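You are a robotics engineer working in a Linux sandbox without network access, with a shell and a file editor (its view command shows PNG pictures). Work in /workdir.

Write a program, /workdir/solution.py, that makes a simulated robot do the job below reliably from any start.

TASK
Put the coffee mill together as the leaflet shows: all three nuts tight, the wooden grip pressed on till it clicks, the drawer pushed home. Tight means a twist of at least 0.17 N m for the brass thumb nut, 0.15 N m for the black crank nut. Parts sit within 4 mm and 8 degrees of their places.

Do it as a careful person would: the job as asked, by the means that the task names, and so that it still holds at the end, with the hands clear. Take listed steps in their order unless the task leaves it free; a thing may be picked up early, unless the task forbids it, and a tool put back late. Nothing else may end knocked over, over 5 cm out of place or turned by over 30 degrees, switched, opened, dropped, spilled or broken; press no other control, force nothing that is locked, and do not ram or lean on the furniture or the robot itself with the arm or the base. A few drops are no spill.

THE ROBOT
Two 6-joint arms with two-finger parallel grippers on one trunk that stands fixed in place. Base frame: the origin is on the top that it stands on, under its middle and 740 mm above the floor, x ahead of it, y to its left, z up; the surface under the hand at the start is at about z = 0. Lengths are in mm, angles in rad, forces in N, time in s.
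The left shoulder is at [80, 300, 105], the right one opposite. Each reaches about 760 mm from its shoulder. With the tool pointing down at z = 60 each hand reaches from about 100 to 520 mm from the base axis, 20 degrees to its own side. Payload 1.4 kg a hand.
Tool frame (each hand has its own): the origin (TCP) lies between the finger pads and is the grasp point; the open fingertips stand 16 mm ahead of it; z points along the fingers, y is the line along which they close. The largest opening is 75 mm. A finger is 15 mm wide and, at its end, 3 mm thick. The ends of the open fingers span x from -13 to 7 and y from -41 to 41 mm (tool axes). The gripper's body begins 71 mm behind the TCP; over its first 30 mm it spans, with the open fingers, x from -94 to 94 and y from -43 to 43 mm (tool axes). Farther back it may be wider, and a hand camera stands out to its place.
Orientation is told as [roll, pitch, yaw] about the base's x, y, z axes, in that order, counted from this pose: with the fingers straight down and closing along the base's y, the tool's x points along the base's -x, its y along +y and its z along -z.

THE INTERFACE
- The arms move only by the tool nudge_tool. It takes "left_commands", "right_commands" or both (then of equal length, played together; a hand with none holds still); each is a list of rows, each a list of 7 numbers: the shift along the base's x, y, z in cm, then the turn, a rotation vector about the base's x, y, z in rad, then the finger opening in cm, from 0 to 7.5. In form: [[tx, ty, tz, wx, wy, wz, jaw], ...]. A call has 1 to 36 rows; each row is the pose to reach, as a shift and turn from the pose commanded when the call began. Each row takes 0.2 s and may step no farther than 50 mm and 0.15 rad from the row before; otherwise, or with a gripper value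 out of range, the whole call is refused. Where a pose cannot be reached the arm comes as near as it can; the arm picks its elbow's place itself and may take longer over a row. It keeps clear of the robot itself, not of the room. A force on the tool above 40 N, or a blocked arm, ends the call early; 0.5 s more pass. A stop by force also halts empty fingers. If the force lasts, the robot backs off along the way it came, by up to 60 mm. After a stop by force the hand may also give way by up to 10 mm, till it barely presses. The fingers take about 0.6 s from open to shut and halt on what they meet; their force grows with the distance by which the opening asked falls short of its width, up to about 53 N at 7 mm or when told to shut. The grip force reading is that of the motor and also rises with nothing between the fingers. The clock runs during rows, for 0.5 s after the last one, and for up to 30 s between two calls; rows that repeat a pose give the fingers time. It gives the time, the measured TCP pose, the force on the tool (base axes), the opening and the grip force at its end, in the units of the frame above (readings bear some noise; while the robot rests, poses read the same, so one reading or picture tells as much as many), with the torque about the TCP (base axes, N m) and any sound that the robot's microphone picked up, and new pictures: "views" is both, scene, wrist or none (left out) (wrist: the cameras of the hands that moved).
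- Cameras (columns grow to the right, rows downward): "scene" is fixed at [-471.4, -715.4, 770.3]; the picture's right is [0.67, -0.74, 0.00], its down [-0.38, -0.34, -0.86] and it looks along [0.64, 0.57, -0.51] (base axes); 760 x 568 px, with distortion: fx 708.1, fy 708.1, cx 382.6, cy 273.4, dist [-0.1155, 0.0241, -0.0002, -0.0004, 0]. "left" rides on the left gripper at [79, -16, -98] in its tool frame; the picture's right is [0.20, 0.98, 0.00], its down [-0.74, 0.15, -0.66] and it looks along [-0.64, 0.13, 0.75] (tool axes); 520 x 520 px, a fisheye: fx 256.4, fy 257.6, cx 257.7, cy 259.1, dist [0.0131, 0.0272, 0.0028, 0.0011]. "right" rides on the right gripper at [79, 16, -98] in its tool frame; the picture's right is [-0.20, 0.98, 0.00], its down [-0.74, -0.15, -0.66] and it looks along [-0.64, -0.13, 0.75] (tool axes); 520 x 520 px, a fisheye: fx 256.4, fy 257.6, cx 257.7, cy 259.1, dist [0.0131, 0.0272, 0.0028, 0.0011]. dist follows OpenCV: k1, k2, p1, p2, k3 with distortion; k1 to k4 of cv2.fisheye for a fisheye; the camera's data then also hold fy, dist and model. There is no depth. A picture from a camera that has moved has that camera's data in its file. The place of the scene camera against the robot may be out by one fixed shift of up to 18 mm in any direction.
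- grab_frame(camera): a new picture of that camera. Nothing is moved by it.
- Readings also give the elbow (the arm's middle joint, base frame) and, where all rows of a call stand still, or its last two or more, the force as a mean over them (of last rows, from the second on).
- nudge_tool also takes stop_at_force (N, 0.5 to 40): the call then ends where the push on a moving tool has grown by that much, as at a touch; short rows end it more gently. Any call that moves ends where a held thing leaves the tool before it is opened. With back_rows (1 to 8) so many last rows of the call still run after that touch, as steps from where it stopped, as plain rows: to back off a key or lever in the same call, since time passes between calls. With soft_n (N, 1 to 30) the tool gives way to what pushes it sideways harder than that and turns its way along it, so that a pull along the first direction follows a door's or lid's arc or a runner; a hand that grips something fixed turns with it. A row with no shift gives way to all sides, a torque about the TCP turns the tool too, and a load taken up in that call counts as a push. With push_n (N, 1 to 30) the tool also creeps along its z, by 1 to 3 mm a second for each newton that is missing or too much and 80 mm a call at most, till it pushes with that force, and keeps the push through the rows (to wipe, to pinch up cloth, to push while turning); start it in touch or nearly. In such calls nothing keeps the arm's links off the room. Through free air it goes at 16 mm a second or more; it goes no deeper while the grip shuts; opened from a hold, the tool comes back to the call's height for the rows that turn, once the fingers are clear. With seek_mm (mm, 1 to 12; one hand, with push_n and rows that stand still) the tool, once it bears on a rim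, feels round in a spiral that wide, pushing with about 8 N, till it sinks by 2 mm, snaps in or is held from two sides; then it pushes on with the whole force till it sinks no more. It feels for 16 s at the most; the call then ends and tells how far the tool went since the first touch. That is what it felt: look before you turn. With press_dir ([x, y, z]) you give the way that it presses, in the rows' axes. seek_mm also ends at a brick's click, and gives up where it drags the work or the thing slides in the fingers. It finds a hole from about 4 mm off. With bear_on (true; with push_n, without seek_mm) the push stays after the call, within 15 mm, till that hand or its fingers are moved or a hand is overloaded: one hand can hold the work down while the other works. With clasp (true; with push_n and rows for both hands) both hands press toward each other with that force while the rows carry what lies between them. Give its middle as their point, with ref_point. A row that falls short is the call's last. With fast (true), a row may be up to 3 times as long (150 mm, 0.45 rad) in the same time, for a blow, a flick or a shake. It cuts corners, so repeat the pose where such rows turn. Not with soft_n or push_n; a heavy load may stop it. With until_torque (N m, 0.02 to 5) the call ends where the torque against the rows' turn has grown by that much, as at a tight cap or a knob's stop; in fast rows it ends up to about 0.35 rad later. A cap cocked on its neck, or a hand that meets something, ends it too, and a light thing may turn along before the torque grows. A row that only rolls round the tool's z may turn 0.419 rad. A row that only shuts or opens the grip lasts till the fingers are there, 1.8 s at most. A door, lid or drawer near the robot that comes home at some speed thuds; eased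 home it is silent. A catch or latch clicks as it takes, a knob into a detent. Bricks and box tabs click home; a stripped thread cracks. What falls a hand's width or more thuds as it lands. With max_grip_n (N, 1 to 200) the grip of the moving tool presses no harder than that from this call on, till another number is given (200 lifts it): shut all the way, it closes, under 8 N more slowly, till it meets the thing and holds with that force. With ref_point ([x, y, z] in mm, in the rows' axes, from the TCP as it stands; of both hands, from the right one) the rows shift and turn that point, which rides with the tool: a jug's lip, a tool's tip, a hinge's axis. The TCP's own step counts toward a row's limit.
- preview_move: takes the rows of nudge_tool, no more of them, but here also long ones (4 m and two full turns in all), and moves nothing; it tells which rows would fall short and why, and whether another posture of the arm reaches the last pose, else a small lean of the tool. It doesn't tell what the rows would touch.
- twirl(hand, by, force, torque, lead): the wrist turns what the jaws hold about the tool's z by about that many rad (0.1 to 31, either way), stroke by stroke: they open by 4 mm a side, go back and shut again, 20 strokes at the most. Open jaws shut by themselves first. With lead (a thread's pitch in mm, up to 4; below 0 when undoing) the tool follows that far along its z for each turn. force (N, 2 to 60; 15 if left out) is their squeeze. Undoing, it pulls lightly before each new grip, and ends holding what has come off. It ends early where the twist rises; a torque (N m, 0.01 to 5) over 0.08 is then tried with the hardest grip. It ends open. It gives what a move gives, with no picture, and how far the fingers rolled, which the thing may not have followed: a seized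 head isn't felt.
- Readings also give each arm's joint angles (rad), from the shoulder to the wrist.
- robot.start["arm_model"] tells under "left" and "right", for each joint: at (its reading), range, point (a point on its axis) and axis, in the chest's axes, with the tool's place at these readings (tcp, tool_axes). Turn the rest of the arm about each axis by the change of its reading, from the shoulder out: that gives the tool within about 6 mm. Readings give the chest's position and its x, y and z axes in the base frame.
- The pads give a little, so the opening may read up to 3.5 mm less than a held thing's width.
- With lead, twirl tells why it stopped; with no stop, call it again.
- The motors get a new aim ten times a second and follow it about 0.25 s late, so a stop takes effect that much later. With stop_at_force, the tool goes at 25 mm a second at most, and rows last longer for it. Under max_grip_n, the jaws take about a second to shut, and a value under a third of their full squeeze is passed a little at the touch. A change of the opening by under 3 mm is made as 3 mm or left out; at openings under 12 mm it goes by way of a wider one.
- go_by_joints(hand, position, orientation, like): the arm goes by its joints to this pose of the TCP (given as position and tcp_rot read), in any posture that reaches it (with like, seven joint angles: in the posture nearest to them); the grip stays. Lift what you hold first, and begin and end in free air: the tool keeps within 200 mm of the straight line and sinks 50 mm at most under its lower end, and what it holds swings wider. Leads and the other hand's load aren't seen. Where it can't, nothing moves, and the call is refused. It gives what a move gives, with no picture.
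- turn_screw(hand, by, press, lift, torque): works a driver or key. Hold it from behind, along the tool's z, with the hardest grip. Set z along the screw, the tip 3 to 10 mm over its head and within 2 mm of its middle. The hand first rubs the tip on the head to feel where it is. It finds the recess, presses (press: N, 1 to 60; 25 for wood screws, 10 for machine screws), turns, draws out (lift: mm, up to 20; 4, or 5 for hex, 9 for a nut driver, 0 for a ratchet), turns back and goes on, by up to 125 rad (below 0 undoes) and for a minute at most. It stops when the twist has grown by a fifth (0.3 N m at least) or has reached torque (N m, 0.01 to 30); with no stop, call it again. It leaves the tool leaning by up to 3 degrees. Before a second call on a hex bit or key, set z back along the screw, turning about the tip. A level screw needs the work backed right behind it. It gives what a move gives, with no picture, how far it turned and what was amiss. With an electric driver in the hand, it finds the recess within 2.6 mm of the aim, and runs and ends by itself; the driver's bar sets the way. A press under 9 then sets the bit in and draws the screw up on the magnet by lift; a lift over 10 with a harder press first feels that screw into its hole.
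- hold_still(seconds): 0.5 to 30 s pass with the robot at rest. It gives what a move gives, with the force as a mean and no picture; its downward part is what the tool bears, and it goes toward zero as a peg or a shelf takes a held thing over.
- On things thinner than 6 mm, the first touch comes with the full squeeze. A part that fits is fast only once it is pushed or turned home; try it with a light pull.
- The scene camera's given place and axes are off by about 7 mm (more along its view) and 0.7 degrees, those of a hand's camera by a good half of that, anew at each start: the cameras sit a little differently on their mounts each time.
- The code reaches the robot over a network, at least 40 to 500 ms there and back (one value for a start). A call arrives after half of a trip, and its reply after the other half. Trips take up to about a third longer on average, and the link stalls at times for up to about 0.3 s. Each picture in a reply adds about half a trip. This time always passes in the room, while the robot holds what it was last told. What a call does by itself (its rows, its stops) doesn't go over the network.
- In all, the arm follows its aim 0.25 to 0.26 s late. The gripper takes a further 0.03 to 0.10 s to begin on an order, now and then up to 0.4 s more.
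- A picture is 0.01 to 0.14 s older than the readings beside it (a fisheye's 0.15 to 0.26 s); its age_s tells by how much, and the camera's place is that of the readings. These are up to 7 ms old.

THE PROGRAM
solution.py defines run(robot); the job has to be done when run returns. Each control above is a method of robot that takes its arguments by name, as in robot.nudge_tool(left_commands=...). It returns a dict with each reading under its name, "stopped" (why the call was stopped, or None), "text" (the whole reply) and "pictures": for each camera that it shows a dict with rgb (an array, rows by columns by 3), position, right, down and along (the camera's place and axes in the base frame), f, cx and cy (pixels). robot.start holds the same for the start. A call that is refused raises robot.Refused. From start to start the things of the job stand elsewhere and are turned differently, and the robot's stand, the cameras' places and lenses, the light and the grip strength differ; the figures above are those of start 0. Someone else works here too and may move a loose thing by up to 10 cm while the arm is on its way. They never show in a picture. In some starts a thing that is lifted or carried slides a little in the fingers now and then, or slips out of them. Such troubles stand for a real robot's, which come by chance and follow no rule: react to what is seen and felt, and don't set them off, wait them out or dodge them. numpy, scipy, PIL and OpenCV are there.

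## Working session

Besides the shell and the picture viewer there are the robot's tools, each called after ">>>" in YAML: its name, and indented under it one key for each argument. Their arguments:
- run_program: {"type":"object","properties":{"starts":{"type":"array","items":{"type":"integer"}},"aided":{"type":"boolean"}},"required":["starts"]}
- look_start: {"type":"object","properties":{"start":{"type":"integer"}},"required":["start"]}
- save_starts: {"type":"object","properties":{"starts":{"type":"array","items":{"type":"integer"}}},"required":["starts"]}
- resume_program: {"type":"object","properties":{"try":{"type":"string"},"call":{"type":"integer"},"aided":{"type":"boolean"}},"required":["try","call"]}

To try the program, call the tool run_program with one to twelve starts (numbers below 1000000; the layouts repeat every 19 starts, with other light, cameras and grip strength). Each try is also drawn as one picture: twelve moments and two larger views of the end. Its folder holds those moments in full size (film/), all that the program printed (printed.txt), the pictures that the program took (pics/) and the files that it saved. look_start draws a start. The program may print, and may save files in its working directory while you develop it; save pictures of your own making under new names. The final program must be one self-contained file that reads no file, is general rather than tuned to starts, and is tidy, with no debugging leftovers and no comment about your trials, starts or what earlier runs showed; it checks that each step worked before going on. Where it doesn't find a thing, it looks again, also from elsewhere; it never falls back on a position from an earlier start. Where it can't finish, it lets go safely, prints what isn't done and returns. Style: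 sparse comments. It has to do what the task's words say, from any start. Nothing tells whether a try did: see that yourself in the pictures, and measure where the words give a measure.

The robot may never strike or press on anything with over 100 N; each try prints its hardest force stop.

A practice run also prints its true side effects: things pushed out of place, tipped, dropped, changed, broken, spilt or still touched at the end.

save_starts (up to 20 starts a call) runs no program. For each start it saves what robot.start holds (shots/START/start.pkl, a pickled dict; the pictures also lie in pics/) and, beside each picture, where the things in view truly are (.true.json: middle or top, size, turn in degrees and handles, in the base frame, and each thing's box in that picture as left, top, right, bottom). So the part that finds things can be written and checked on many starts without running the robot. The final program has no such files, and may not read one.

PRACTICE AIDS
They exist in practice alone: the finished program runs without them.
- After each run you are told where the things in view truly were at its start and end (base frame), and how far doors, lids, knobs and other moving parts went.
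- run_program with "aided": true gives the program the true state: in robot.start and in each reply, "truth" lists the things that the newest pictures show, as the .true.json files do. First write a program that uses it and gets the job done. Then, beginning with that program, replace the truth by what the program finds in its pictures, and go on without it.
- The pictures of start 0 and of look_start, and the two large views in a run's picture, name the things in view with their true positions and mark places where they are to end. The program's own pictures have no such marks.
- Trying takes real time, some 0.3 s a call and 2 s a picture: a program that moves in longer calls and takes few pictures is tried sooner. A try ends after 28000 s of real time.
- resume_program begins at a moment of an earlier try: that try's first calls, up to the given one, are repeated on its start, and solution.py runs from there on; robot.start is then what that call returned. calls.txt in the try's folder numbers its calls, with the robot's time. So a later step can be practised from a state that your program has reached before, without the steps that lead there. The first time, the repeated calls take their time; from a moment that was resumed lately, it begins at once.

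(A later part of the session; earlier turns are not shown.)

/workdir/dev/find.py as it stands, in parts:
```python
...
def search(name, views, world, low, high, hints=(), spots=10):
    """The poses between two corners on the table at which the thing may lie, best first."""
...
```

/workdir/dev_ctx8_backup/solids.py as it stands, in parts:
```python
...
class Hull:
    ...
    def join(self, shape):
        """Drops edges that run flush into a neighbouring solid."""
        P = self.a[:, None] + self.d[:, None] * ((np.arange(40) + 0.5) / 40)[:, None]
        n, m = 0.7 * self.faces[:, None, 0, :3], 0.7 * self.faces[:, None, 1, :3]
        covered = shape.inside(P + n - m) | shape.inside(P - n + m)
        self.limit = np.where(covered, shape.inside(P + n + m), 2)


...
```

```bash
cd /workdir/dev; ./lg ../runs/042_start78 220 | sed -n 158,205p; ls ../runs/042_start78/ | grep "^o03[5-9]" | grep png | tr '\n' ' '
```

```text
[312] ===== 8 crank
[312] ---- checkpoint step8
[314] locate crank [(0.36 2.10 4) (0.36 2.10 4) (0.36 2.10 4) (0.36 2.10 4)]
[315] locate crank [(0.34 2.70 5) (0.34 2.70 5) (0.34 2.70 5) (0.34 2.60 4)]
[316] locate crank [(0.32 2.80 5) (0.32 2.80 5) (0.32 2.80 5) (0.32 2.80 5)]
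[337] locate crank [(0.40 2.60 4) (0.40 2.60 4) (0.40 2.60 4) (0.40 2.60 4)]
[337] shift crank 4.49 -> right [240. -95.1 8. ] 10 3.93 5.55 5.51 4.49
[341] gripped crank 19.50 20 [ 1.02 -0.01 -0.58][-0.4 -0.2 0. ]
[341] in hand [0.08 0.27 0.76][-0.9 -0.4 -0.7] -0.42
[345] put down crank [-0.73 -1.6 -1.01][-0.5 0.1 0.2] 3.50
[349] locate crank [(0.41 3.10 2) (0.41 3.10 2) (0.40 3.10 2) (0.40 3.10 2)]
[349] plan crank left 3.37 17.57 20 [-2.67 0. 17.54]
[354] gripped crank 19.50 20 [-1.03 0.55 -0.69][ 0.1 0.3 -0.4]
[354] in hand [ 0.07 0.11 -0.4 ][-0.5 -0. -0.5] -0.02
[356] at mill 0.68
[357] watch right [ 16.5 -215.37 -1.93] [ 0.91 -0.11 -0.4 ]
[357] cross 0.45 [-0.76 0.18 0.98][-0.3 -0. 0.1] 1.23
[358] at [ 0.36 0.74 26.76] 0.43 [1.60 -0.60 0.90] [([301 110 193] [178 208] -13 1)]
[359] peck 22 [0. 0.] [-0.49 0.57 19.88] None
[360] sink 19.88 17.19 None
[361] sink 17.19 10.18 None
[362] at [ 0.31 -0.42 9.93] 0.50 [2.90 -2.70 1.80] [([300 109 176] [161 191] -13 0)]
[364] swung -1.60
[366] at [ 0.24 -1.6 -1.69] 0.53 [-2 0.90 2.80] [([245 81 165] [150 180] -113 1)]
[368] check crank 0.55 [ 0.08 -0.31 0.19] 3.05 [([247 78 161] [143 180] -108 5)]
[368] ===== 9 washer
[368] ---- checkpoint step9
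[370] locate washer [(0.56 2.80 0) (0.56 2.80 0)]
[370] plan washer right 3.44 29.58 30 [-4.46 0. 11.53]
[374] gripped washer 20.30 21.50 [ 1.64 -0.08 -0.94][ 0.1 -0.2 0.1]
[374] in hand [ 2.92 0.01 -2.05][-0. 1. -0.1] -0.06
[376] at mill 0.64
[377] watch left [-161.45 142.44 2.24] [ 0.43 0.84 -0.33]
[377] cross 0.52 [-5.63 -0.51 8.23][-0. -5.6 -0.1] 9.96
[378] peck 10 [0. 0.] [-0.29 -0.07 6.39] None
[379] sink 6.39 4.77 None
[380] at [2.05 5.63 5.98] 1.13 [2.50 4.80 4.20] [([259 117 175] [173 177] -35 3)]
[381] peck 10 [-1.02 -2.5 ] [-1.14 -3.1 7.01] None
[382] sink 7.01 6.28 None
[383] at [ 0.18 -0.64 6.28] 0.68 [1.30 3.90 5.60] [([257 111 175] [173 177] -35 4)]
[386] check washer 0.19 [ 0.04 0.12 -1.57] 1.34 [([254 105 162] [157 167] -35 17)]
[388] check washer 0.17 [-0.11 -0.29 0.01] 2.70 [([254 105 162] [157 167] -35 17)]
[390] check washer 0.18 [ 1.01 0.01 -0.94] 1.50 [([254 105 162] [157 167] -35 17)]
[390] guesses washer [-0.4 -1.41 -1.71 -1.83 -2.09]
[390] TROUBLE the washer does not sit in its place
[390] ---- checkpoint trouble
[393] locate washer [(0.22 0 13) (0.20 0 15) (0.20 0 13) (0.20 -0 9)]
[394] locate washer [(0.21 0 0) (0.13 -0.20 0) (0.03 -0.50 0)]
o0351_obs_crank.png o0354_obs_crank.png o0356_obs_crank.png o0357_obs_crank.png o0358_obs_crank.png o0362_obs_crank.png o0366_obs_crank.png o0368_obs_crank.png o0370_locate_washer.png o0370_obs_crank.png o0371_obs_washer.png o0374_obs_washer.png o0376_obs_washer.png o0377_obs_washer.png o0380_obs_washer.png o0383_obs_washer.png o0386_obs_washer.png o0388_obs_washer.png o0390_obs_washer.png o0392_obs_crank.png o0393_locate_washer.png o0393_obs_crank.png o0394_locate_washer.png o0394_obs_crank.png o0395_locate_washer.png o0395_obs_crank.png 
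```

```bash
cd /workdir/dev; R=../runs/042_start78; cat mont.py; python mont.py 1 3 $R/o0371_obs_washer.png $R/o0374_obs_washer.png $R/o0376_obs_washer.png $R/o0377_obs_washer.png $R/o0380_obs_washer.png $R/o0386_obs_washer.png; OBS=1 ./lg $R 250 370 384; cat dev.py
```

```text
import sys,cv2,numpy as np
def mont(ims,cols,out='/tmp/a.png',labels=None):
    h=max(i.shape[0] for i in ims); w=max(i.shape[1] for i in ims)
    rows=(len(ims)+cols-1)//cols
    M=np.zeros((rows*h,cols*w,3),np.uint8)
    for k,i in enumerate(ims):
        y,x=k//cols*h,k%cols*w
        M[y:y+i.shape[0],x:x+i.shape[1]]=i
        if labels: cv2.putText(M,str(labels[k]),(x+3,y+12),0,.42,(0,0,0),3); cv2.putText(M,str(labels[k]),(x+3,y+12),0,.42,(0,255,255),1)
    cv2.imwrite(out,M)
if __name__=='__main__':
    sc=float(sys.argv[1]); cols=int(sys.argv[2]); fs=sys.argv[3:]
    ims=[]
    for f in fs:
        i=cv2.imread(f)
        if i.shape[0]==520: i=cv2.rotate(i,cv2.ROTATE_180)
        ims.append(cv2.resize(i,None,fx=sc,fy=sc,interpolation=cv2.INTER_AREA if sc<1 else cv2.INTER_CUBIC))
    mont(ims,cols,labels=[f.split('/')[-1][:-4] for f in fs])
[370] obs [ 0.71 -0.3 0.16][-0.2 -0.3 -0.1] mill [-0.26 3.12 -0. ] (crank [0. 0. 0.][0. 0. 0.]) hop:25 nut:45 bod:60 boa:87
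[370] locate washer [(0.56 2.80 0) (0.56 2.80 0)]
[370] plan washer right 3.44 29.58 30 [-4.46 0. 11.53]
[371] obs [-3.1 -1.26 -0.4 ][-0.5 -0.1 0.3] mill [-1.88 0.48 -0. ] (crank [0. 0. 0.][0. 0. 0.]) (washer [-2.19 -0.02 -0.06][ 0.2 0.2 -0.1]) hop:17 nut:20 bod:65 was:61 boa:77
[374] gripped washer 20.30 21.50 [ 1.64 -0.08 -0.94][ 0.1 -0.2 0.1]
[374] obs [-0.75 0.16 -0.43][-0.2 -0.5 0.1] mill [0.95 0.27 0. ] (crank [0. 0. 0.][0. 0. 0.]) (washer [0.61 0.72 0.08][-0.1 0.1 0. ]) bod:63 was:63 boa:77
[374] in hand [ 2.92 0.01 -2.05][-0. 1. -0.1] -0.06
[376] slipped 0.57 0.58 [ 0.12 -0.29 -0.11][-0.1 -0.2 0. ]
[376] obs [-1.45 0.6 -3.48][-1.3 0.1 0.1] mill [ 3.26 -1.35 -0.01] washer [ 0.09 -0.24 -0.06][-0.1 -0.1 0. ] -0.06 (crank [ 0.68 -0.44 -0.8 ][ 3.2 -0.6 0.4]) spi:17 hop:54 nut:56 nut:49 cov:57 cra:48 bod:63 was:57
[376] at mill 0.64
[377] watch left [-161.45 142.44 2.24] [ 0.43 0.84 -0.33]
[377] obs [ 1.46 4.09 -0.31][-0.4 -0.1 -0.5] mill [-0. -0. 0.] (crank [-0.55 -0.49 -0.23][ 2.8 1.1 -0.2]) (washer [-0.18 -0.09 -5.36][ 0.4 -0. -0. ]) spi:11 hop:60 nut:57 cov:61 cra:55 bod:62 was:38
[377] cross 0.52 [-5.63 -0.51 8.23][-0. -5.6 -0.1] 9.96
[378] peck 10 [0. 0.] [-0.29 -0.07 6.39] None
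[379] sink 6.39 4.77 None
[380] obs [-0.03 1.05 -2.37][-0.3 -0.3 0. ] mill [ 0.07 -2.36 -0. ] washer [-0.17 -0.09 -0.02][0. 0.4 0.1] 1.89 (crank [0.95 0.2 0.15][-0.4 -1.7 -0.3]) spi:13 hop:45 nut:56 nut:52 cov:56 cra:50 bod:65 was:51
[380] at [2.05 5.63 5.98] 1.13 [2.50 4.80 4.20] [([259 117 175] [173 177] -35 3)]
[381] peck 10 [-1.02 -2.5 ] [-1.14 -3.1 7.01] None
[382] sink 7.01 6.28 None
[383] obs [ 0. 0.35 -2.34][-0.4 -0.5 -0. ] mill [-0.01 -0.78 0. ] washer [-0.21 -0.19 -0.07][0.1 0.3 0.1] 1.72 (crank [0.45 0.41 0.18][ 0.6 -0.6 -0. ]) spi:20 hop:45 nut:60 nut:54 cov:58 cra:50 bod:66 was:58
[383] at [ 0.18 -0.64 6.28] 0.68 [1.30 3.90 5.60] [([257 111 175] [173 177] -35 4)]
import pickle, base64, time, traceback, zlib
np.set_printoptions(precision=2, suppress=True, linewidth=200)
_calls = [0]; _shown = [0]; _log = open('log.txt', 'w'); _truth = {}
def _fmt(a):
    if isinstance(a, list): return '[' + ' '.join(map(_fmt, a)) + ']'
    if isinstance(a, (float, np.floating)): return '%.2f' % a
    if isinstance(a, tuple): return '(' + ' '.join(map(_fmt, a)) + ')'
    if isinstance(a, np.ndarray) and a.shape == (6,) and a.dtype == float and np.abs(a[3:]).max() < 3.2: return '%s%s' % (a[:3], np.degrees(a[3:]).round(1))
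    return str(a)
def note(*a):
    print('[%d]' % _calls[0], *map(_fmt, a), file=_log, flush=True)
_USUAL = {'stopped', 'pictures', 'truth', 'text', 'clock', 'chest position', 'chest axes'} | {a + '_' + b for a in ('left', 'right') for b in ('position', 'tcp_rot', 'contact_force', 'torque', 'finger_gap', 'gripper_force', 'joint angles', 'elbow')}
class Spy:
    def __init__(s, robot): s.robot, s.start, s.Refused = robot, robot.start, robot.Refused; s.f = open('trace.txt', 'w')
    def __getattr__(s, name):
        def call(**kw):
            _calls[0] += 1
            r = getattr(s.robot, name)(**kw)
            side = kw.get('hand') or ('left' if 'left_commands' in kw else 'right')
            rows = kw.get(side + '_commands')
            print(_calls[0], name, side, rows and (len(rows), np.round(rows[-1], 2).tolist()), {k: v for k, v in kw.items() if 'commands' not in k},
                  *(r.get(side + '_' + k) for k in ('position', 'contact_force', 'torque', 'finger_gap')), r.get('stopped'),
                  {k: v for k, v in r.items() if k not in _USUAL and 'mean' not in k and 'joints allow' not in k}, file=s.f, flush=True)
            s.last = r
            return r
        return call
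def show(view, things, tag, centre=None, half=None, size=480):
    Ts = [(SHAPES[kind(n)], inv(view.C) @ T) for n, T in things.items()]
    name = list(things)[-1]
    if centre is None: centre, half = middle(name, things[name]), SHAPES[kind(name)].radius + 22
    c = view.pixels(centre); k = -size / 2 / (half * view.lens.f[0] / np.linalg.norm(centre - view.C[:3, 3]))
    A = np.array([[k, 0, size / 2 - k * c[0]], [0, k, size / 2 - k * c[1]]])
    im = cv2.warpAffine(view.rgb[..., ::-1].astype(np.uint8), A, (size, size), flags=cv2.INTER_CUBIC)
    for s, T in Ts:
        l = view.outline(s, T, Ts)
        for (u, v), kd in zip(l.uv @ A[:, :2].T + A[:, 2], l.kind):
            if 0 <= u < size - 1 and 0 <= v < size - 1: im[int(v):int(v) + 2, int(u):int(u) + 2] = (255, 0, 255) if kd == 2 else (255, 255, 0)
    cv2.imwrite('o%04d_%s_%s.png' % (_calls[0], tag, name), im)
    pickle.dump((view.arm.side, view.q, view.gap, view.C, view.arm.mount, things, view.arm.held), open('o%04d_%s.pkl' % (_calls[0], tag), 'wb'))
def _strip(d, *no): return {k: v for k, v in d.items() if k not in no}
def checkpoint(job, tag):
    state = (_calls[0], _strip(vars(job), 'robot', 'readings', 'arms', 'world'), [_strip(vars(a), 'robot', 'readings', 'reply', 'seen', 'neighbours') for a in job.arms], job.world and vars(job.world), _strip(job.readings, 'pictures'))
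    open('state_%04d_%s.pkl' % (_calls[0], tag), 'wb').write(pickle.dumps(state)); note('---- checkpoint', tag); pickle.dump(_moves, open('moves.pkl', 'wb'))
_job = []; _troubles = []; _moves = []
def resumed(job):
    _job.append(job)
    job.robot = Spy(job.robot)
    for a in job.arms: a.robot = job.robot
    if STATE:
        _calls[0], own, arms, world, _ = pickle.loads(zlib.decompress(base64.b64decode(STATE)))
        vars(job).update(own); job.world = World(world['boards']); vars(job.world).update(world)
        for a, d in zip(job.arms, arms): vars(a).update(_strip(d, 'palm', 'reply')); a.table = a.table if a.table[0] < 1 else vec(a.table[0] - a.table[1], a.table[2] - a.table[1], a.table[1])
    return job
_run = run
def run(robot):
    try: _run(robot); print(_calls[0], 'calls;', _troubles); checkpoint(_job[0], 'end')
    except Exception:
        note(traceback.format_exc()); checkpoint(_job[0], 'crash'); print(''.join(traceback.format_exc().splitlines(True)[-6:]))
def truth(job, word):
    return [(t['centre'], t['foot_top_z'], t['yaw'], t['tilt'], {k: v for k, v in t.items() if k not in ('name', 'centre', 'foot_top_z', 'yaw', 'tilt', 'size', 'box')}) for t in job.robot.last.get('truth', []) if word in t['name']]

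TRUE = dict(ring='ring burr', spindle='burr spindle', hopper='copper hopper', nut='thumb', bush='bush', cover='cover', crank='mill crank', washer='washer', cap='black crank', grip='grip', drawer='drawer')
```

View /tmp/a.png

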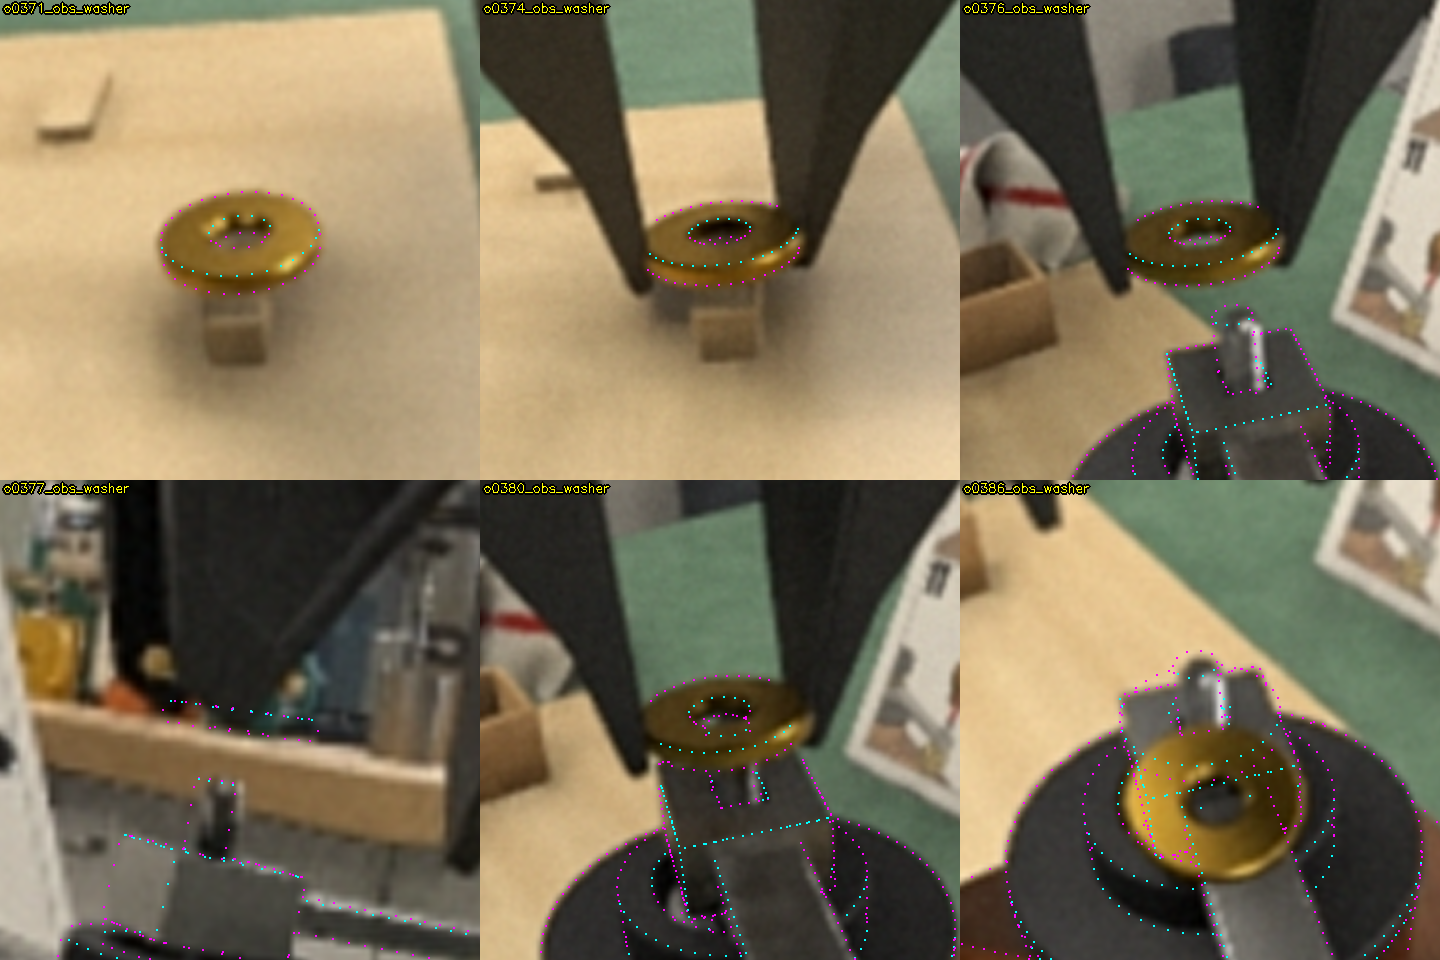

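```bash
cd /workdir/dev; cat view.py; python - <<'E'
import glob,re,collections
D=collections.defaultdict(list)
for f in sorted(glob.glob('../runs/04[02]_*/log.txt')):
    step=None
    for l in open(f):
        if '=====' in l: step=l.split('===== ')[1].split()[0]+l.split('===== ')[1].split()[-1]
        m=re.search(r'cross (\S+) .*\] (\S+)$',l)
        if m: D[step].append('%s:%.0f/%.0f'%(f.split('start')[1][:2],100*float(m[1]),float(m[2])))
for k,v in D.items(): print(k,' '.join(v))
E
```

```text
ROWS = 372
GAIN = 64


class View:
    """The part of a hand camera's picture that its gripper leaves free, with the camera's pose and the colour gradients."""

    def __init__(self, pic, C):
        self.lens, self.C = Lens(pic), C
        #D self.rgb = np.array(pic['rgb'])[..., :3]
        smooth = cv2.GaussianBlur(np.float32(pic['rgb'])[:ROWS, :, :3], (0, 0), 0.8)
        self.gx, self.gy = (np.rint(cv2.Sobel(smooth, -1, k, 1 - k, scale=GAIN / 8)).astype(np.int16) for k in (1, 0))
        self.level = np.int16(GAIN * (cv2.GaussianBlur(smooth.mean(2), (0, 0), 1.5) + 25))
        w = smooth.shape[1]
        y, x = np.mgrid[:ROWS, :w]
        self.valid = (x > 2) & (y > 2) & (x < w - 3) & (y < ROWS - 3) & (np.hypot(x - w / 2, y - w / 2) < 0.555 * w)
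        self.depth = np.int16(self.valid * 10000)
        r, g, b = np.log(smooth + 4).transpose(2, 0, 1)
        self.colour = np.float16(np.dstack([r - g, b - g, g]))
        self.screens, self.materials = [], None

    def on_plane(self, uv, z):
        rays = self.lens.rays(uv) @ self.C[:3, :3].T
        return self.C[:3, 3] + rays * (z - self.C[2, 3]) / np.minimum(rays[..., 2:], -1e-3)

    def balance(self, table):
        """Sets the colours against that of the table top, which it measures if enough of it is in view."""
        uv = np.argwhere(self.valid[::5, ::5])[:, ::-1] * 5
        x, y, _ = self.on_plane(uv, 0).T
        colour = np.float32(self.colour[uv[:, 1], uv[:, 0]][(np.abs(x - 290) < 290) & (np.abs(y) < 600)])
        green = colour[(colour[:, 0] < -0.09) & (colour[:, 2] > 3.9)]
        if len(green) > 250:
            table = np.median(green[green[:, 2] > np.percentile(green[:, 2], 30)], 0)
        self.colour = np.float16(self.colour - np.float32(table))
        return table

    def mask_hand(self, mount, gap):
        """Notes for each pixel how far the camera sees before its own hand is in the way."""
        top, bottom = 180, 366
        y, x = np.mgrid[top:bottom:2, :self.depth.shape[1]:2]
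        rays = self.lens.rays(np.stack([x, y], -1) + 0.5) @ mount[:3, :3].T
        near = np.full(x.shape, 1e4, np.float32)
        for sign in (1, -1):
            eye, ray = mount[:3, 3] * [1, sign, 1] - [0, gap / 2, 0], rays * [1, sign, 1]
            for part in FINGER.solids:
                slope = ray @ part.planes[:, :3].T + 1e-9
                t = (0.6 - part.planes[:, 3] - part.planes[:, :3] @ eye) / slope
                enter, leave = np.where(slope < 0, t, 0).max(-1), np.where(slope > 0, t, 1e4).min(-1)
                near = np.where(enter < leave, np.minimum(near, enter + 3), near)
        near = cv2.erode(np.kron(near, np.ones((2, 2))).astype(np.float32), np.ones((3, 3), np.uint8))
        self.depth[top:bottom] = np.minimum(self.depth[top:bottom], near[:, :self.depth.shape[1]] + 0.5)
        self.depth[bottom:] = 0
        self.valid = self.depth > 1e3

    def sees(self, uv, far=1e3):
        h, w = self.depth.shape
        row, col = np.clip(uv[..., 1] + 0.5, 0, h - 1).astype(int), np.clip(uv[..., 0] + 0.5, 0, w - 1).astype(int)
        return self.depth[row, col] > far

    def pixels(self, P):
        return self.lens.project(apply(inv(self.C), P))

    def outline(self, shape, T, others=(), px=3.0):
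        """Visible edge samples of a shape whose pose in the camera's frame is T."""
        eye = inv(T)[:3, 3]
        step = px * np.linalg.norm(eye - shape.middle) / self.lens.f[0]
        P, D, kind, index = shape.edges(eye, step)
        Q = apply(T, P)
        uv = self.lens.project(Q)
        along = self.lens.project(Q + 0.1 * D @ T[:3, :3].T) - uv
        size = np.linalg.norm(along, axis=1)
        far = np.linalg.norm(Q, axis=1)
        keep = self.sees(uv, far) & (Q[:, 2] > 5) & (size * far > 0.03 * self.lens.f[0])
        for other, U in [*others, *self.screens]:
            if other is not shape and keep.any():
                Ui = inv(U)
                keep[keep] = ~other.hides(apply(Ui, Q[keep]), Ui[:3, 3])
        along = along[keep] / size[keep, None]
        return Outline(P[keep], uv[keep], np.c_[-along[:, 1], along[:, 0]], kind[keep], far[keep], index[keep], step)

    def across(self, uv, normal):
        """Gradient across the edge, and how far it stands out as an edge of that direction (0 to 1)."""
        gx, gy = sample(self.gx, uv), sample(self.gy, uv)
        nx, ny = normal[..., :1], normal[..., 1:]
        g2, t2 = ((gx * nx + gy * ny) ** 2).sum(-1), ((gy * nx - gx * ny) ** 2).sum(-1)
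        contrast = g2 / (0.055 * sample(self.level, uv)) ** 2
        return np.sqrt(g2) / GAIN, contrast / (1 + contrast) * (g2 / (g2 + t2 + 1e-6)) ** 3

    def peaks(self, line, reach):
        s = np.arange(-reach - 1.0, reach + 2)
        uv = line.uv[:, None] + line.normal[:, None] * s[:, None]
        g, quality = self.across(uv, line.normal[:, None])
        a, b, c = g[:, :-2], g[:, 1:-1], g[:, 2:]
        top = (b > a) & (b >= c) & self.sees(uv[:, 1:-1], line.far[:, None])
        place = s[1:-1] + np.where(top, 0.5 * (a - c) / np.minimum(a - 2 * b + c, -1e-6), 0)
        return place, top * quality[:, 1:-1] * np.sqrt(b / (g.max(1, keepdims=True) + 1e-6))


Outline = namedtuple('Outline', 'points uv normal kind far index step')
Fit = namedtuple('Fit', 'x cov score seen')


def sample(image, uv):
    flat = np.ascontiguousarray(uv, np.float32).reshape(-1, 2)
    if not len(flat):
        return np.zeros(uv.shape[:-1] + image.shape[2:], np.float32)
    grid = np.resize(flat, (-(-len(flat) // 256), 256, 2))
    out = cv2.remap(image, grid, None, cv2.INTER_LINEAR, borderMode=cv2.BORDER_REPLICATE)
    return np.float32(out.reshape((-1,) + image.shape[2:])[:len(flat)].reshape(uv.shape[:-1] + image.shape[2:]))


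def moved(T, x, about=None):
    """T shifted by x[:3] and turned by x[3:] about a point (outer axes)."""
    R, c = rot(x[3:6]), T[:3, 3] if about is None else about
    return pose(R @ T[:3, :3], R @ (T[:3, 3] - c) + c + x[:3])


def match(place, quality, shift, width):
    gap = place - shift[:, None]
    w = quality * np.exp(-0.5 * (gap / width) ** 2)
    total = w.sum(1)
    return (w * place).sum(1) / (total + 1e-9), total / (total + 0.2), total


def fit(items, poses, prior, x=None, reaches=(7, 4, 2, 2)):
    """Edge fit of the (view, shape) items; poses(x) gives their poses in the cameras' frames."""
    prior = np.asarray(prior, float)
    info = np.diag(prior ** -2.0) if prior.ndim == 1 else np.linalg.inv(prior)
    n = len(info)
    x = np.zeros(n) if x is None else np.array(x, float)
    H, score, seen = info, np.zeros(len(items)), np.zeros(len(items), int)
    for reach in reaches:
        Ts, nudged = poses(x), [poses(x + 1e-4 * e) for e in np.eye(n)]
        J, found, owner, weight = [], [], [], []
        for k, (view, shape) in enumerate(items):
            others = [(s, T) for (v, s), T in zip(items, Ts) if v is view]
            line = view.outline(shape, Ts[k], others)
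            dT = np.array([U[k][:3] for U in nudged])
            uv = view.lens.project(line.points @ dT[:, :, :3].transpose(0, 2, 1) + dT[:, None, :, 3])
            J.append(((uv - line.uv) * line.normal).sum(-1).T / 1e-4)
            found.append(view.peaks(line, reach))
            owner.append(np.full(len(line.uv), k))
            weight.append(np.where(line.kind == 2, 1.0, 0.4))
        J, owner, weight = np.vstack(J), np.concatenate(owner), np.concatenate(weight)
        place, quality = (np.vstack(a) for a in zip(*found))
        dx = np.zeros(n)
        for width in np.geomspace(max(reach / 1.6, 1.0), max(reach / 4, 0.7), 8):
            target, w, _ = match(place, quality, J @ dx, width)
            w = w * weight / (2.5 * width ** 2)
            H = info + J.T @ (J * w[:, None])
            dx = np.linalg.solve(H, J.T @ (w * target) - info @ x)
        x = x + dx
        support = np.minimum(match(place, quality, J @ dx, 0.8)[2], 1)
        seen = np.bincount(owner, minlength=len(items))
        score = np.bincount(owner, support * weight, len(items)) / (np.bincount(owner, weight, len(items)) + 1e-6)
    return Fit(x, np.linalg.inv(H), score, seen)
1burr 78:56/1 79:50/1 80:44/1 81:55/3 82:59/1 84:60/1 85:56/1 86:58/1 86:43/-1 88:42/2
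2spindle 78:51/4 79:18/1 79:24/3 79:21/4 79:22/3 79:22/3 79:20/3 79:23/-4 80:38/5 81:54/2 82:52/2 83:51/2 84:56/2 85:50/2 86:56/2 88:52/4
3hopper 78:52/0 80:44/0 80:47/-0 80:44/0 80:45/0 80:44/0 80:44/-0 80:46/0 80:45/0 80:52/1 81:58/0 82:46/0 83:44/0 83:47/-0 84:44/1 85:54/0 86:43/0 86:56/-0 86:55/0 86:55/0 86:58/0 86:59/0 86:58/-0 86:52/0 88:33/0
4nut 78:30/3 78:38/2 80:40/1 80:46/-1 81:46/3 81:47/-0 82:46/-1 82:40/0 83:45/1 83:28/-1 83:27/-1 84:51/-0 84:62/-0 85:52/-0 85:37/-1 86:34/5 86:36/-2 88:53/1 88:42/-1
5nut 78:35/1 78:32/-0 80:44/2 80:34/-0 81:57/2 81:62/0 82:54/3 82:43/-0 83:49/3 83:46/-1 84:40/2 84:35/-0 85:53/2 85:38/-0 86:11/3 86:14/3 86:13/3 86:13/4 86:16/3 86:14/3 86:41/2 88:0/2 88:0/1
6bush 78:38/-1 81:52/-1 82:62/-3 83:42/-0 84:66/-0 85:58/-2 86:37/-2 88:39/-0
7cover 78:44/-0 81:59/0 82:51/1 83:56/0 84:62/-0 85:66/-0 86:42/0 88:53/0
8crank 78:45/1 81:41/-1 82:47/-1 83:57/1 83:60/-1 84:54/-0 85:45/-0 86:43/0 86:40/-0 88:26/-2
9washer 78:52/10 81:21/-0 82:0/-3 83:0/-1 84:25/-5 85:62/-2 86:0/-3 86:0/-3 88:41/-4
10nut 81:47/2 81:37/0 81:43/0 81:41/-0 81:39/0 82:44/1 82:39/-1 84:42/2 84:27/1 85:56/1 85:32/-0 86:52/1 86:33/-1 86:31/-0 88:54/0 88:45/-1
11grip 81:26/2 81:41/1 82:81/2 82:62/0 84:49/2 85:80/-0 86:48/2 86:54/0 86:45/1 86:37/1 86:45/2 86:39/2 86:31/-1 86:12/-1 88:55/1
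```

```bash
cd /workdir/dev; R=../runs/042_start79; ./lg $R 200 38 75 | cut -c1-190;  ls $R | grep "^o00[3-7]" | grep png | tr '\n' ' '
```

```text
[38] check ring 0.56 [-0.51 -0.93 0.67] 0.54 [([268 70 92] [84 100] 61 0)]
[38] ===== 2 spindle
[38] ---- checkpoint step2
[40] locate spindle [(0.33 1.30 0) (0.32 1.30 0) (0.32 1.20 0)]
[41] locate spindle [(0.42 3.30 0) (0.42 3.30 0) (0.14 -0.20 15) (0.15 -0.50 3)]
[41] plan spindle left 1.70 19.51 20 [-1.81 0. 71.6 ]
[45] gripped spindle 8.80 9.80 [-0.42 0.09 -0.45][ 0. 0.1 -0.3]
[45] in hand [ 2.69 -0.1 -0.29][-0. 0.6 -0.4] 0.29
[47] at mill 0.53
[48] watch right [-105.32 -187.67 -0.68] [ 0.56 -0.51 -0.65]
[48] cross 0.18 [2.89 0.36 3.27][-0.1 0.9 0.2] 1.27
[49] at [ 2.85 -0.86 16.62] 2.53 [0.50 -1.60 2.60] [([268 71 118] [62 173] -173 1)]
[50] peck 9 [0. 0.] [ 4.43 -3.5 16.3 ] STOP
[51] at [ 4.37 -2.99 16.45] 2.82 [-2.40 2.70 0.20] [([268 70 118] [62 173] -173 2)]
[51] HELD UP
[52] peck 9 [-2.18 1.5 ] [ 4.34 -2.86 16.27] STOP
[53] at [ 4.43 -3.12 16.49] 2.92 [-1 2.40 -0.30] [([268 70 118] [62 173] -173 1)]
[53] HELD UP
[54] peck 9 [-2.5 2.5] [ 4.33 -3.22 16.47] STOP
[56] cross 0.24 [1.72 0.3 4.4 ][ 0.1 1.7 -0. ] 2.83
[56] at [ 4.64 -3.18 16.6 ] 3.06 [-1 1 -0.50] [([268 70 118] [62 173] -173 1)]
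[56] HELD UP
[57] peck 9 [-1.9 2.5] [ 4.82 -3.27 16.85] STOP
[58] at [ 4.74 -3. 16.6 ] 3.22 [-0.90 1.40 1.60] [([268 70 118] [62 173] -174 1)]
[58] HELD UP
[59] peck 9 [-3.02 2.98] [ 4.98 -2.63 16.57] STOP
[60] at [ 4.76 -3.25 16.92] 3.68 [-1.90 2.60 -1.60] [([268 70 118] [62 173] -174 1)]
[60] HELD UP
[61] peck 9 [-2.43 1.68] [ 4.95 -3.12 16.81] STOP
[63] cross 0.21 [0.4 0.5 4.58][-0.1 0.3 0.1] 3.70
[63] at [ 4.99 -3.26 16.84] 3.31 [-1.50 2.10 -0.10] [([268 70 118] [62 173] -174 1)]
[63] HELD UP
[64] peck 9 [-1.93 3.24] [ 5.3 -2.96 17.37] STOP
[65] at [ 4.71 -2.75 16.61] 3.16 [-1.40 1.40 -0.30] [([268 70 118] [62 173] -173 1)]
[65] HELD UP
[66] peck 9 [-3.52 2.32] [ 3.59 -3.67 16.37] STOP
[67] at [ 4.59 -3.05 16.67] 2.91 [-1.10 2 0.20] [([268 70 118] [62 173] -173 1)]
[67] HELD UP
[68] peck 9 [-1.53 1.88] [ 4.26 -3.61 16.64] STOP
[70] cross 0.22 [1.19 0.42 4.37][-0. 1. 0.1] 3.09
[70] at [ 4.95 -3.47 16.71] 3.11 [-0.10 0.60 0.70] [([268 70 118] [62 173] -174 1)]
[70] HELD UP
[71] peck 9 [-2.83 3.72] [ 5.14 -2.96 16.36] STOP
[72] at [ 4.55 -2.89 16.63] 3.27 [-1.90 1.80 -0.30] [([268 70 118] [62 173] -174 1)]
[72] HELD UP
[73] peck 9 [-3.13 1.28] [ 4.35 -3.35 16.85] STOP
[74] at [ 4.8 -3.35 16.26] 3.63 [-0.60 1 -0.10] [([268 70 118] [62 174] -174 2)]
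[74] HELD UP
[75] peck 9 [-1.11 3.01] [ 5.74 -2.41 16.17] STOP
o0031_obs_ring.png o0032_obs_ring.png o0035_obs_ring.png o0038_obs_ring.png o0040_locate_spindle.png o0041_locate_spindle.png o0042_obs_spindle.png o0045_obs_spindle.png o0047_obs_spindle.png o0048_obs_spindle.png o0049_obs_spindle.png o0051_obs_spindle.png o0053_obs_spindle.png o0055_obs_spindle.png o0056_obs_spindle.png o0058_obs_spindle.png o0060_obs_spindle.png o0062_obs_spindle.png o0063_obs_spindle.png o0065_obs_spindle.png o0067_obs_spindle.png o0069_obs_spindle.png o0070_obs_spindle.png o0072_obs_spindle.png o0074_obs_spindle.png o0076_obs_spindle.png o0077_obs_spindle.png o0079_obs_spindle.png 
```

```bash
cd /workdir/dev; R=../runs/042_start79; python mont.py 0.9 3 $R/o0041_locate_spindle.png $R/o0045_obs_spindle.png $R/o0047_obs_spindle.png $R/o0048_obs_spindle.png $R/o0049_obs_spindle.png $R/o0056_obs_spindle.png; OBS=1 ./lg $R 250 45 49;  ./lg $R 200 96 140 | cut -c1-190 | tail -32
```

```text
[45] gripped spindle 8.80 9.80 [-0.42 0.09 -0.45][ 0. 0.1 -0.3]
[45] obs [ 0.65 2.03 -0.46][-0.2 0.1 0.4] mill [ 0.21 -0.27 -0. ] (spindle [ 0.47 -0.26 -0.21][-0.2 -0.3 0.7]) bod:67 spi:38 boa:50 cup:49
[45] in hand [ 2.69 -0.1 -0.29][-0. 0.6 -0.4] 0.29
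[47] slipped 0.16 0.23 [14. -0. 9.51][ 0.3 6.5 -0.3]
[47] obs [ 0.28 0.74 -2.39][-0.1 0. 0.1] mill [-0.62 -1.66 -0.01] spindle [0.44 0.01 0.27][-1.9 0.3 1.2] 0.28 rin:34 bod:53 spi:17
[47] at mill 0.53
[48] watch right [-105.32 -187.67 -0.68] [ 0.56 -0.51 -0.65]
[48] obs [ 1.06 -4.02 -0.18][ 0. 0.1 -0. ] mill [-0. 0. -0.] (spindle [-0.48 1.17 -3.48][0.1 0.7 0. ]) rin:50 bod:61 spi:20
[48] cross 0.18 [2.89 0.36 3.27][-0.1 0.9 0.2] 1.27
[49] obs [ 0.52 -0.46 -1.42][-0.4 -0.2 -0. ] mill [-1.17 1.04 0. ] spindle [ 0.19 -0.13 0.31][-1.8 0.1 1.1] 0.32 rin:39 bod:53 spi:24
[49] at [ 2.85 -0.86 16.62] 2.53 [0.50 -1.60 2.60] [([268 71 118] [62 173] -173 1)]
[133] locate spindle [(0.16 -0.40 3) (0.08 -1.10 0) (0.08 -1.10 1)]
[134] Traceback (most recent call last):
 File "solution.py", line 2725, in run
 try: _run(robot); print(_calls[0], 'calls;', _troubles); checkpoint(_job[0], 'end')
 ~~~~^^^^^^^
 File "solution.py", line 2658, in run
 trouble = job.attempt(*step)
 File "solution.py", line 2638, in attempt
 return steps[0](*steps[1:]) and None
 ~~~~~~~~^^^^^^^^^^^^
 File "solution.py", line 2234, in put_on
 arm, aim = self.bring(name)
 ~~~~~~~~~~^^^^^^
 File "solution.py", line 2112, in bring
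 plan = self.fetch(name, self.planner(name, **choice))
 File "solution.py", line 2015, in fetch
 plan = planner(self.locate(name))
 ~~~~~~~~~~~^^^^^^
 File "solution.py", line 1861, in locate
 if self.look_for(name, found.pose, []):
 ~~~~~~~~~~~~~^^^^^^^^^^^^^^^^^^^^^^
 File "solution.py", line 1842, in look_for
 found = search(kind(name), views, world.without(name), centre - reach, centre + reach, [T], 5)
 File "solution.py", line 1219, in search
 tried(moved(best.pose, np.r_[UP, 0.12 * rz(way)[:, 0]], centre), best_views(views, centre, 5))
 ~~~~~^^^^^^^^^^^^^^^^^^^^^^^^^^^^^^^^^^^^^^^^^^^^^^^^^^^^^^^^^^^^^^^^^^^^^^^^^^^^^^^^^^^^^^^^^
 File "solution.py", line 1194, in tried
 close = np.linalg.norm(near[0].C[:3, 3] - T[:3, 3]) < 14 * shape.radius
 ~~~~^^^
IndexError: list index out of range

[134] ---- checkpoint crash
```

View /tmp/a.png

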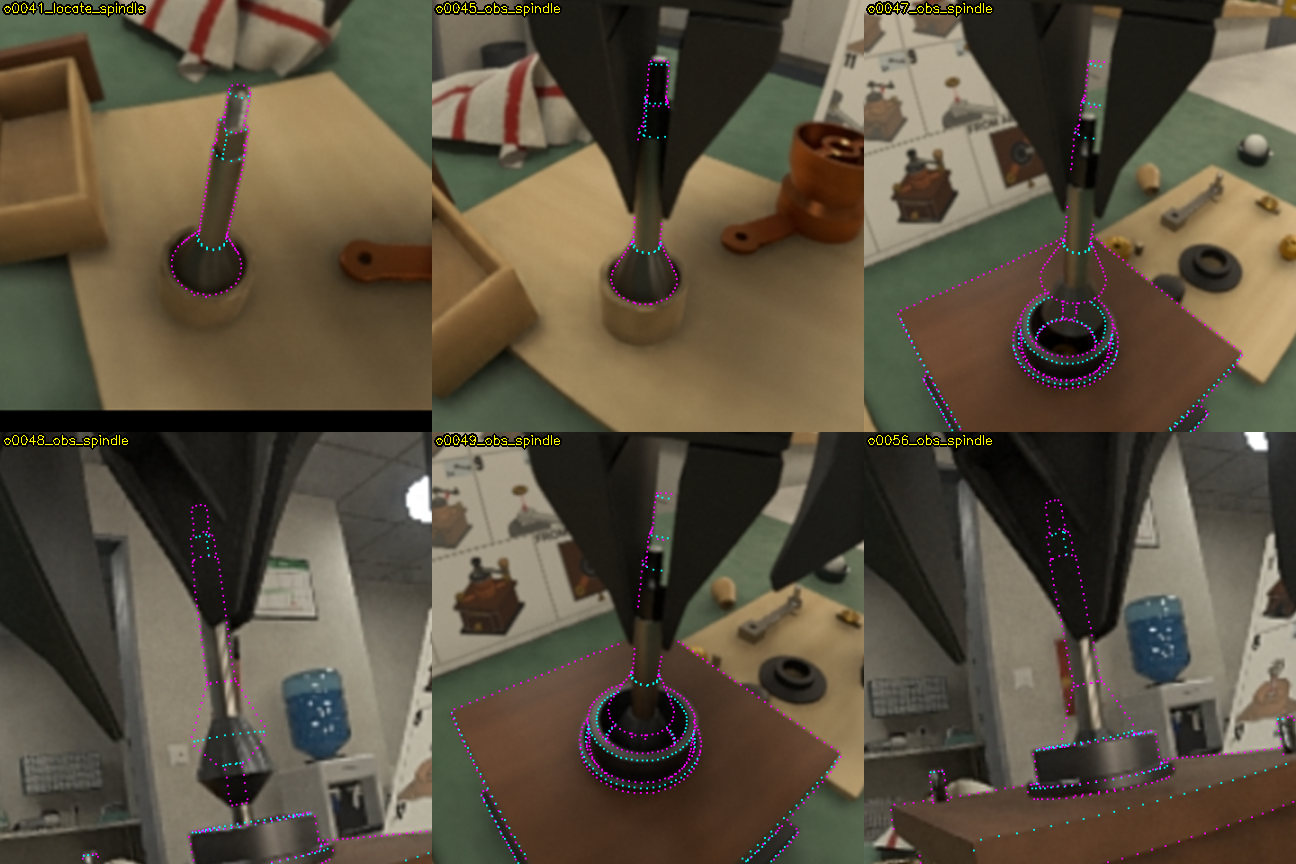

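```bash
cd /workdir/dev; R=../runs/042_start80; ./lg $R 170 0 44 | head -40 | cut -c1-170; ./lg $R 170 75 112 | cut -c1-150
```

```text
[0] ===== 0 finding the parts
[0] ---- checkpoint step0
[22] TROUBLE the two boards were not found
[22] ---- checkpoint trouble
[42] hopper (0.36 [458.5 239.63 29.04] 8.88)
[42] drawer (0.36 [297.02 424.82 30.33] 0.51)
[42] cover (0.52 [326.13 -59.38 14.27] 1.04)
[42] dish (0.38 [ 371.79 -334.8 18.45] 2)
[42] spindle (0.27 [275. 348.35 63.39] 1.23)
[42] ring (0.44 [222.51 265.99 14.91] 22.57)
[42] crank (0.33 [ 412.11 -112.82 20.93] 4.78)
[42] washer (0.43 [ 329.11 -194.34 17.24] 0.35)
[42] nut1 (0.55 [427.67 -11.6 16.63] 2.48)
[42] nut2 (0.44 [229.66 -32.18 17.16] 3.65)
[42] cap (0.51 [ 262.05 -184.9 20.57] 0.55)
[42] bush (0.14 [350.25 510.57 8.34] 0.41)
[42] grip (0.52 [348.81 19.28 17.33] 52.74)
[42] spindle (0.27 [275. 348.35 63.39] 1.23)
[42] crank (0.33 [ 412.11 -112.82 20.93] 4.78)
[42] bush (0.14 [350.25 510.57 8.34] 0.41)
[42] opening 0.19 0.39
[42] opening 0.21 0.41
[42] opening 0.20 0.44
[42] ===== 1 ring burr
[42] ---- checkpoint step1
[43] locate ring [(0.58 4.70 22) (0.58 4.50 22) (0.58 4.30 22) (0.58 3.90 22)]
[43] plan ring left 3.64 7.60 30 [ 4.2 0. 21.28]
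[75] check spindle 0.45 [0.54 0.01 1.51] 2.54 [([334 135 118] [61 174] -138 4)]
[75] ===== 3 hopper
[75] ---- checkpoint step3
[78] guesses spindle [4.48 4.47 4.43 4.42 4.39 4.33]
[78] spindle top [ 4.79 -1.91] [([334 135 118] [61 174] -138 4) ([331 137 49] [0 97] -88 0)]
[79] locate hopper [(0.52 5.40 6) (0.52 5.30 6) (0.52 5.30 6) (0.52 5.30 6)]
[79] plan hopper left 2.28 26.36 30 [-1.54 -1.54 50.36]
[85] gripped hopper 58.90 60.40 [-1.68 0.16 -1.83][ 0.5 -0. -0.1]
[85] in hand [-1.68 -0.28 -0.95][ 0.1 -0.1 -0.4] 0.25
[87] at mill 0.55
[88] watch right [ -6.55 -254.82 67.63] [0.99 0.17 0.02]
[88] cross 0.44 [-0.07 -0.02 0.06][ 0.2 -0.1 0.1] 0.08
[89] at [ 7.01 -2.12 51.56] 0.27 [1.80 -2.20 0.40] [([339 134 162] [135 188] -44 0)]
[90] peck 44 [ 4.81 -1.87] [ 3.44 -1.73 42.44] None
[91] sink 42.44 40.24 None
[92] sink 40.24 40.86 None
[93] at [ 3.01 0.91 40.67] 0.18 [2.40 -1.90 -0.20] [([334 138 151] [124 177] -44 0)]
[94] at [ 2.24 -1.42 31.21] 0.38 [0.50 -0.10 -0.90] [([334 135 141] [115 168] -45 0)]
[95] peck 23 [ 3.88 -1.54] [ 3.16 -0.57 22.29] None
[96] sink 22.29 20.59 None
[97] sink 20.59 20.32 None
[98] at [ 1.39 -0.96 20.03] 0.20 [2.70 -2.80 -1.40] [([332 135 130] [103 156] -44 1)]
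[98] HELD UP
[99] peck 23 [ 5.13 -1.83] [ 3.88 0.11 23.08] None
[100] at [ 4.37 -0.51 23.47] 0.28 [1.40 -2.10 0.40] [([335 136 133] [107 160] -44 0)]
[100] HELD UP
[101] peck 23 [ 5.13 -1.83] [ 3.59 -0.08 22.5 ] None
[102] sink 22.50 21.29 None
[104] cross 0.47 [ 0.03 -0.01 -0.04][-0. 0. 0.] -0.05
[104] at [ 2.65 0.99 21.03] 0.28 [2.10 -2.10 -0.90] [([334 138 131] [104 157] -45 0)]
[104] HELD UP
[105] peck 23 [ 6.34 -3.09] [ 4.83 -2.1 22.44] None
[106] sink 22.44 21.44 None
[107] at [ 4.53 -0.45 21.34] 0.26 [3.40 -2.80 -0.90] [([336 136 131] [105 158] -44 0)]
[107] HELD UP
[108] peck 23 [ 5.22 -2.61] [ 3.08 -1.96 21.29] None
[109] sink 21.29 19.61 None
[110] sink 19.61 18.47 None
[111] peck 12 [0. 0.] [-1.09 -0.15 11.49] None
[112] sink 11.49 11.48 None
```

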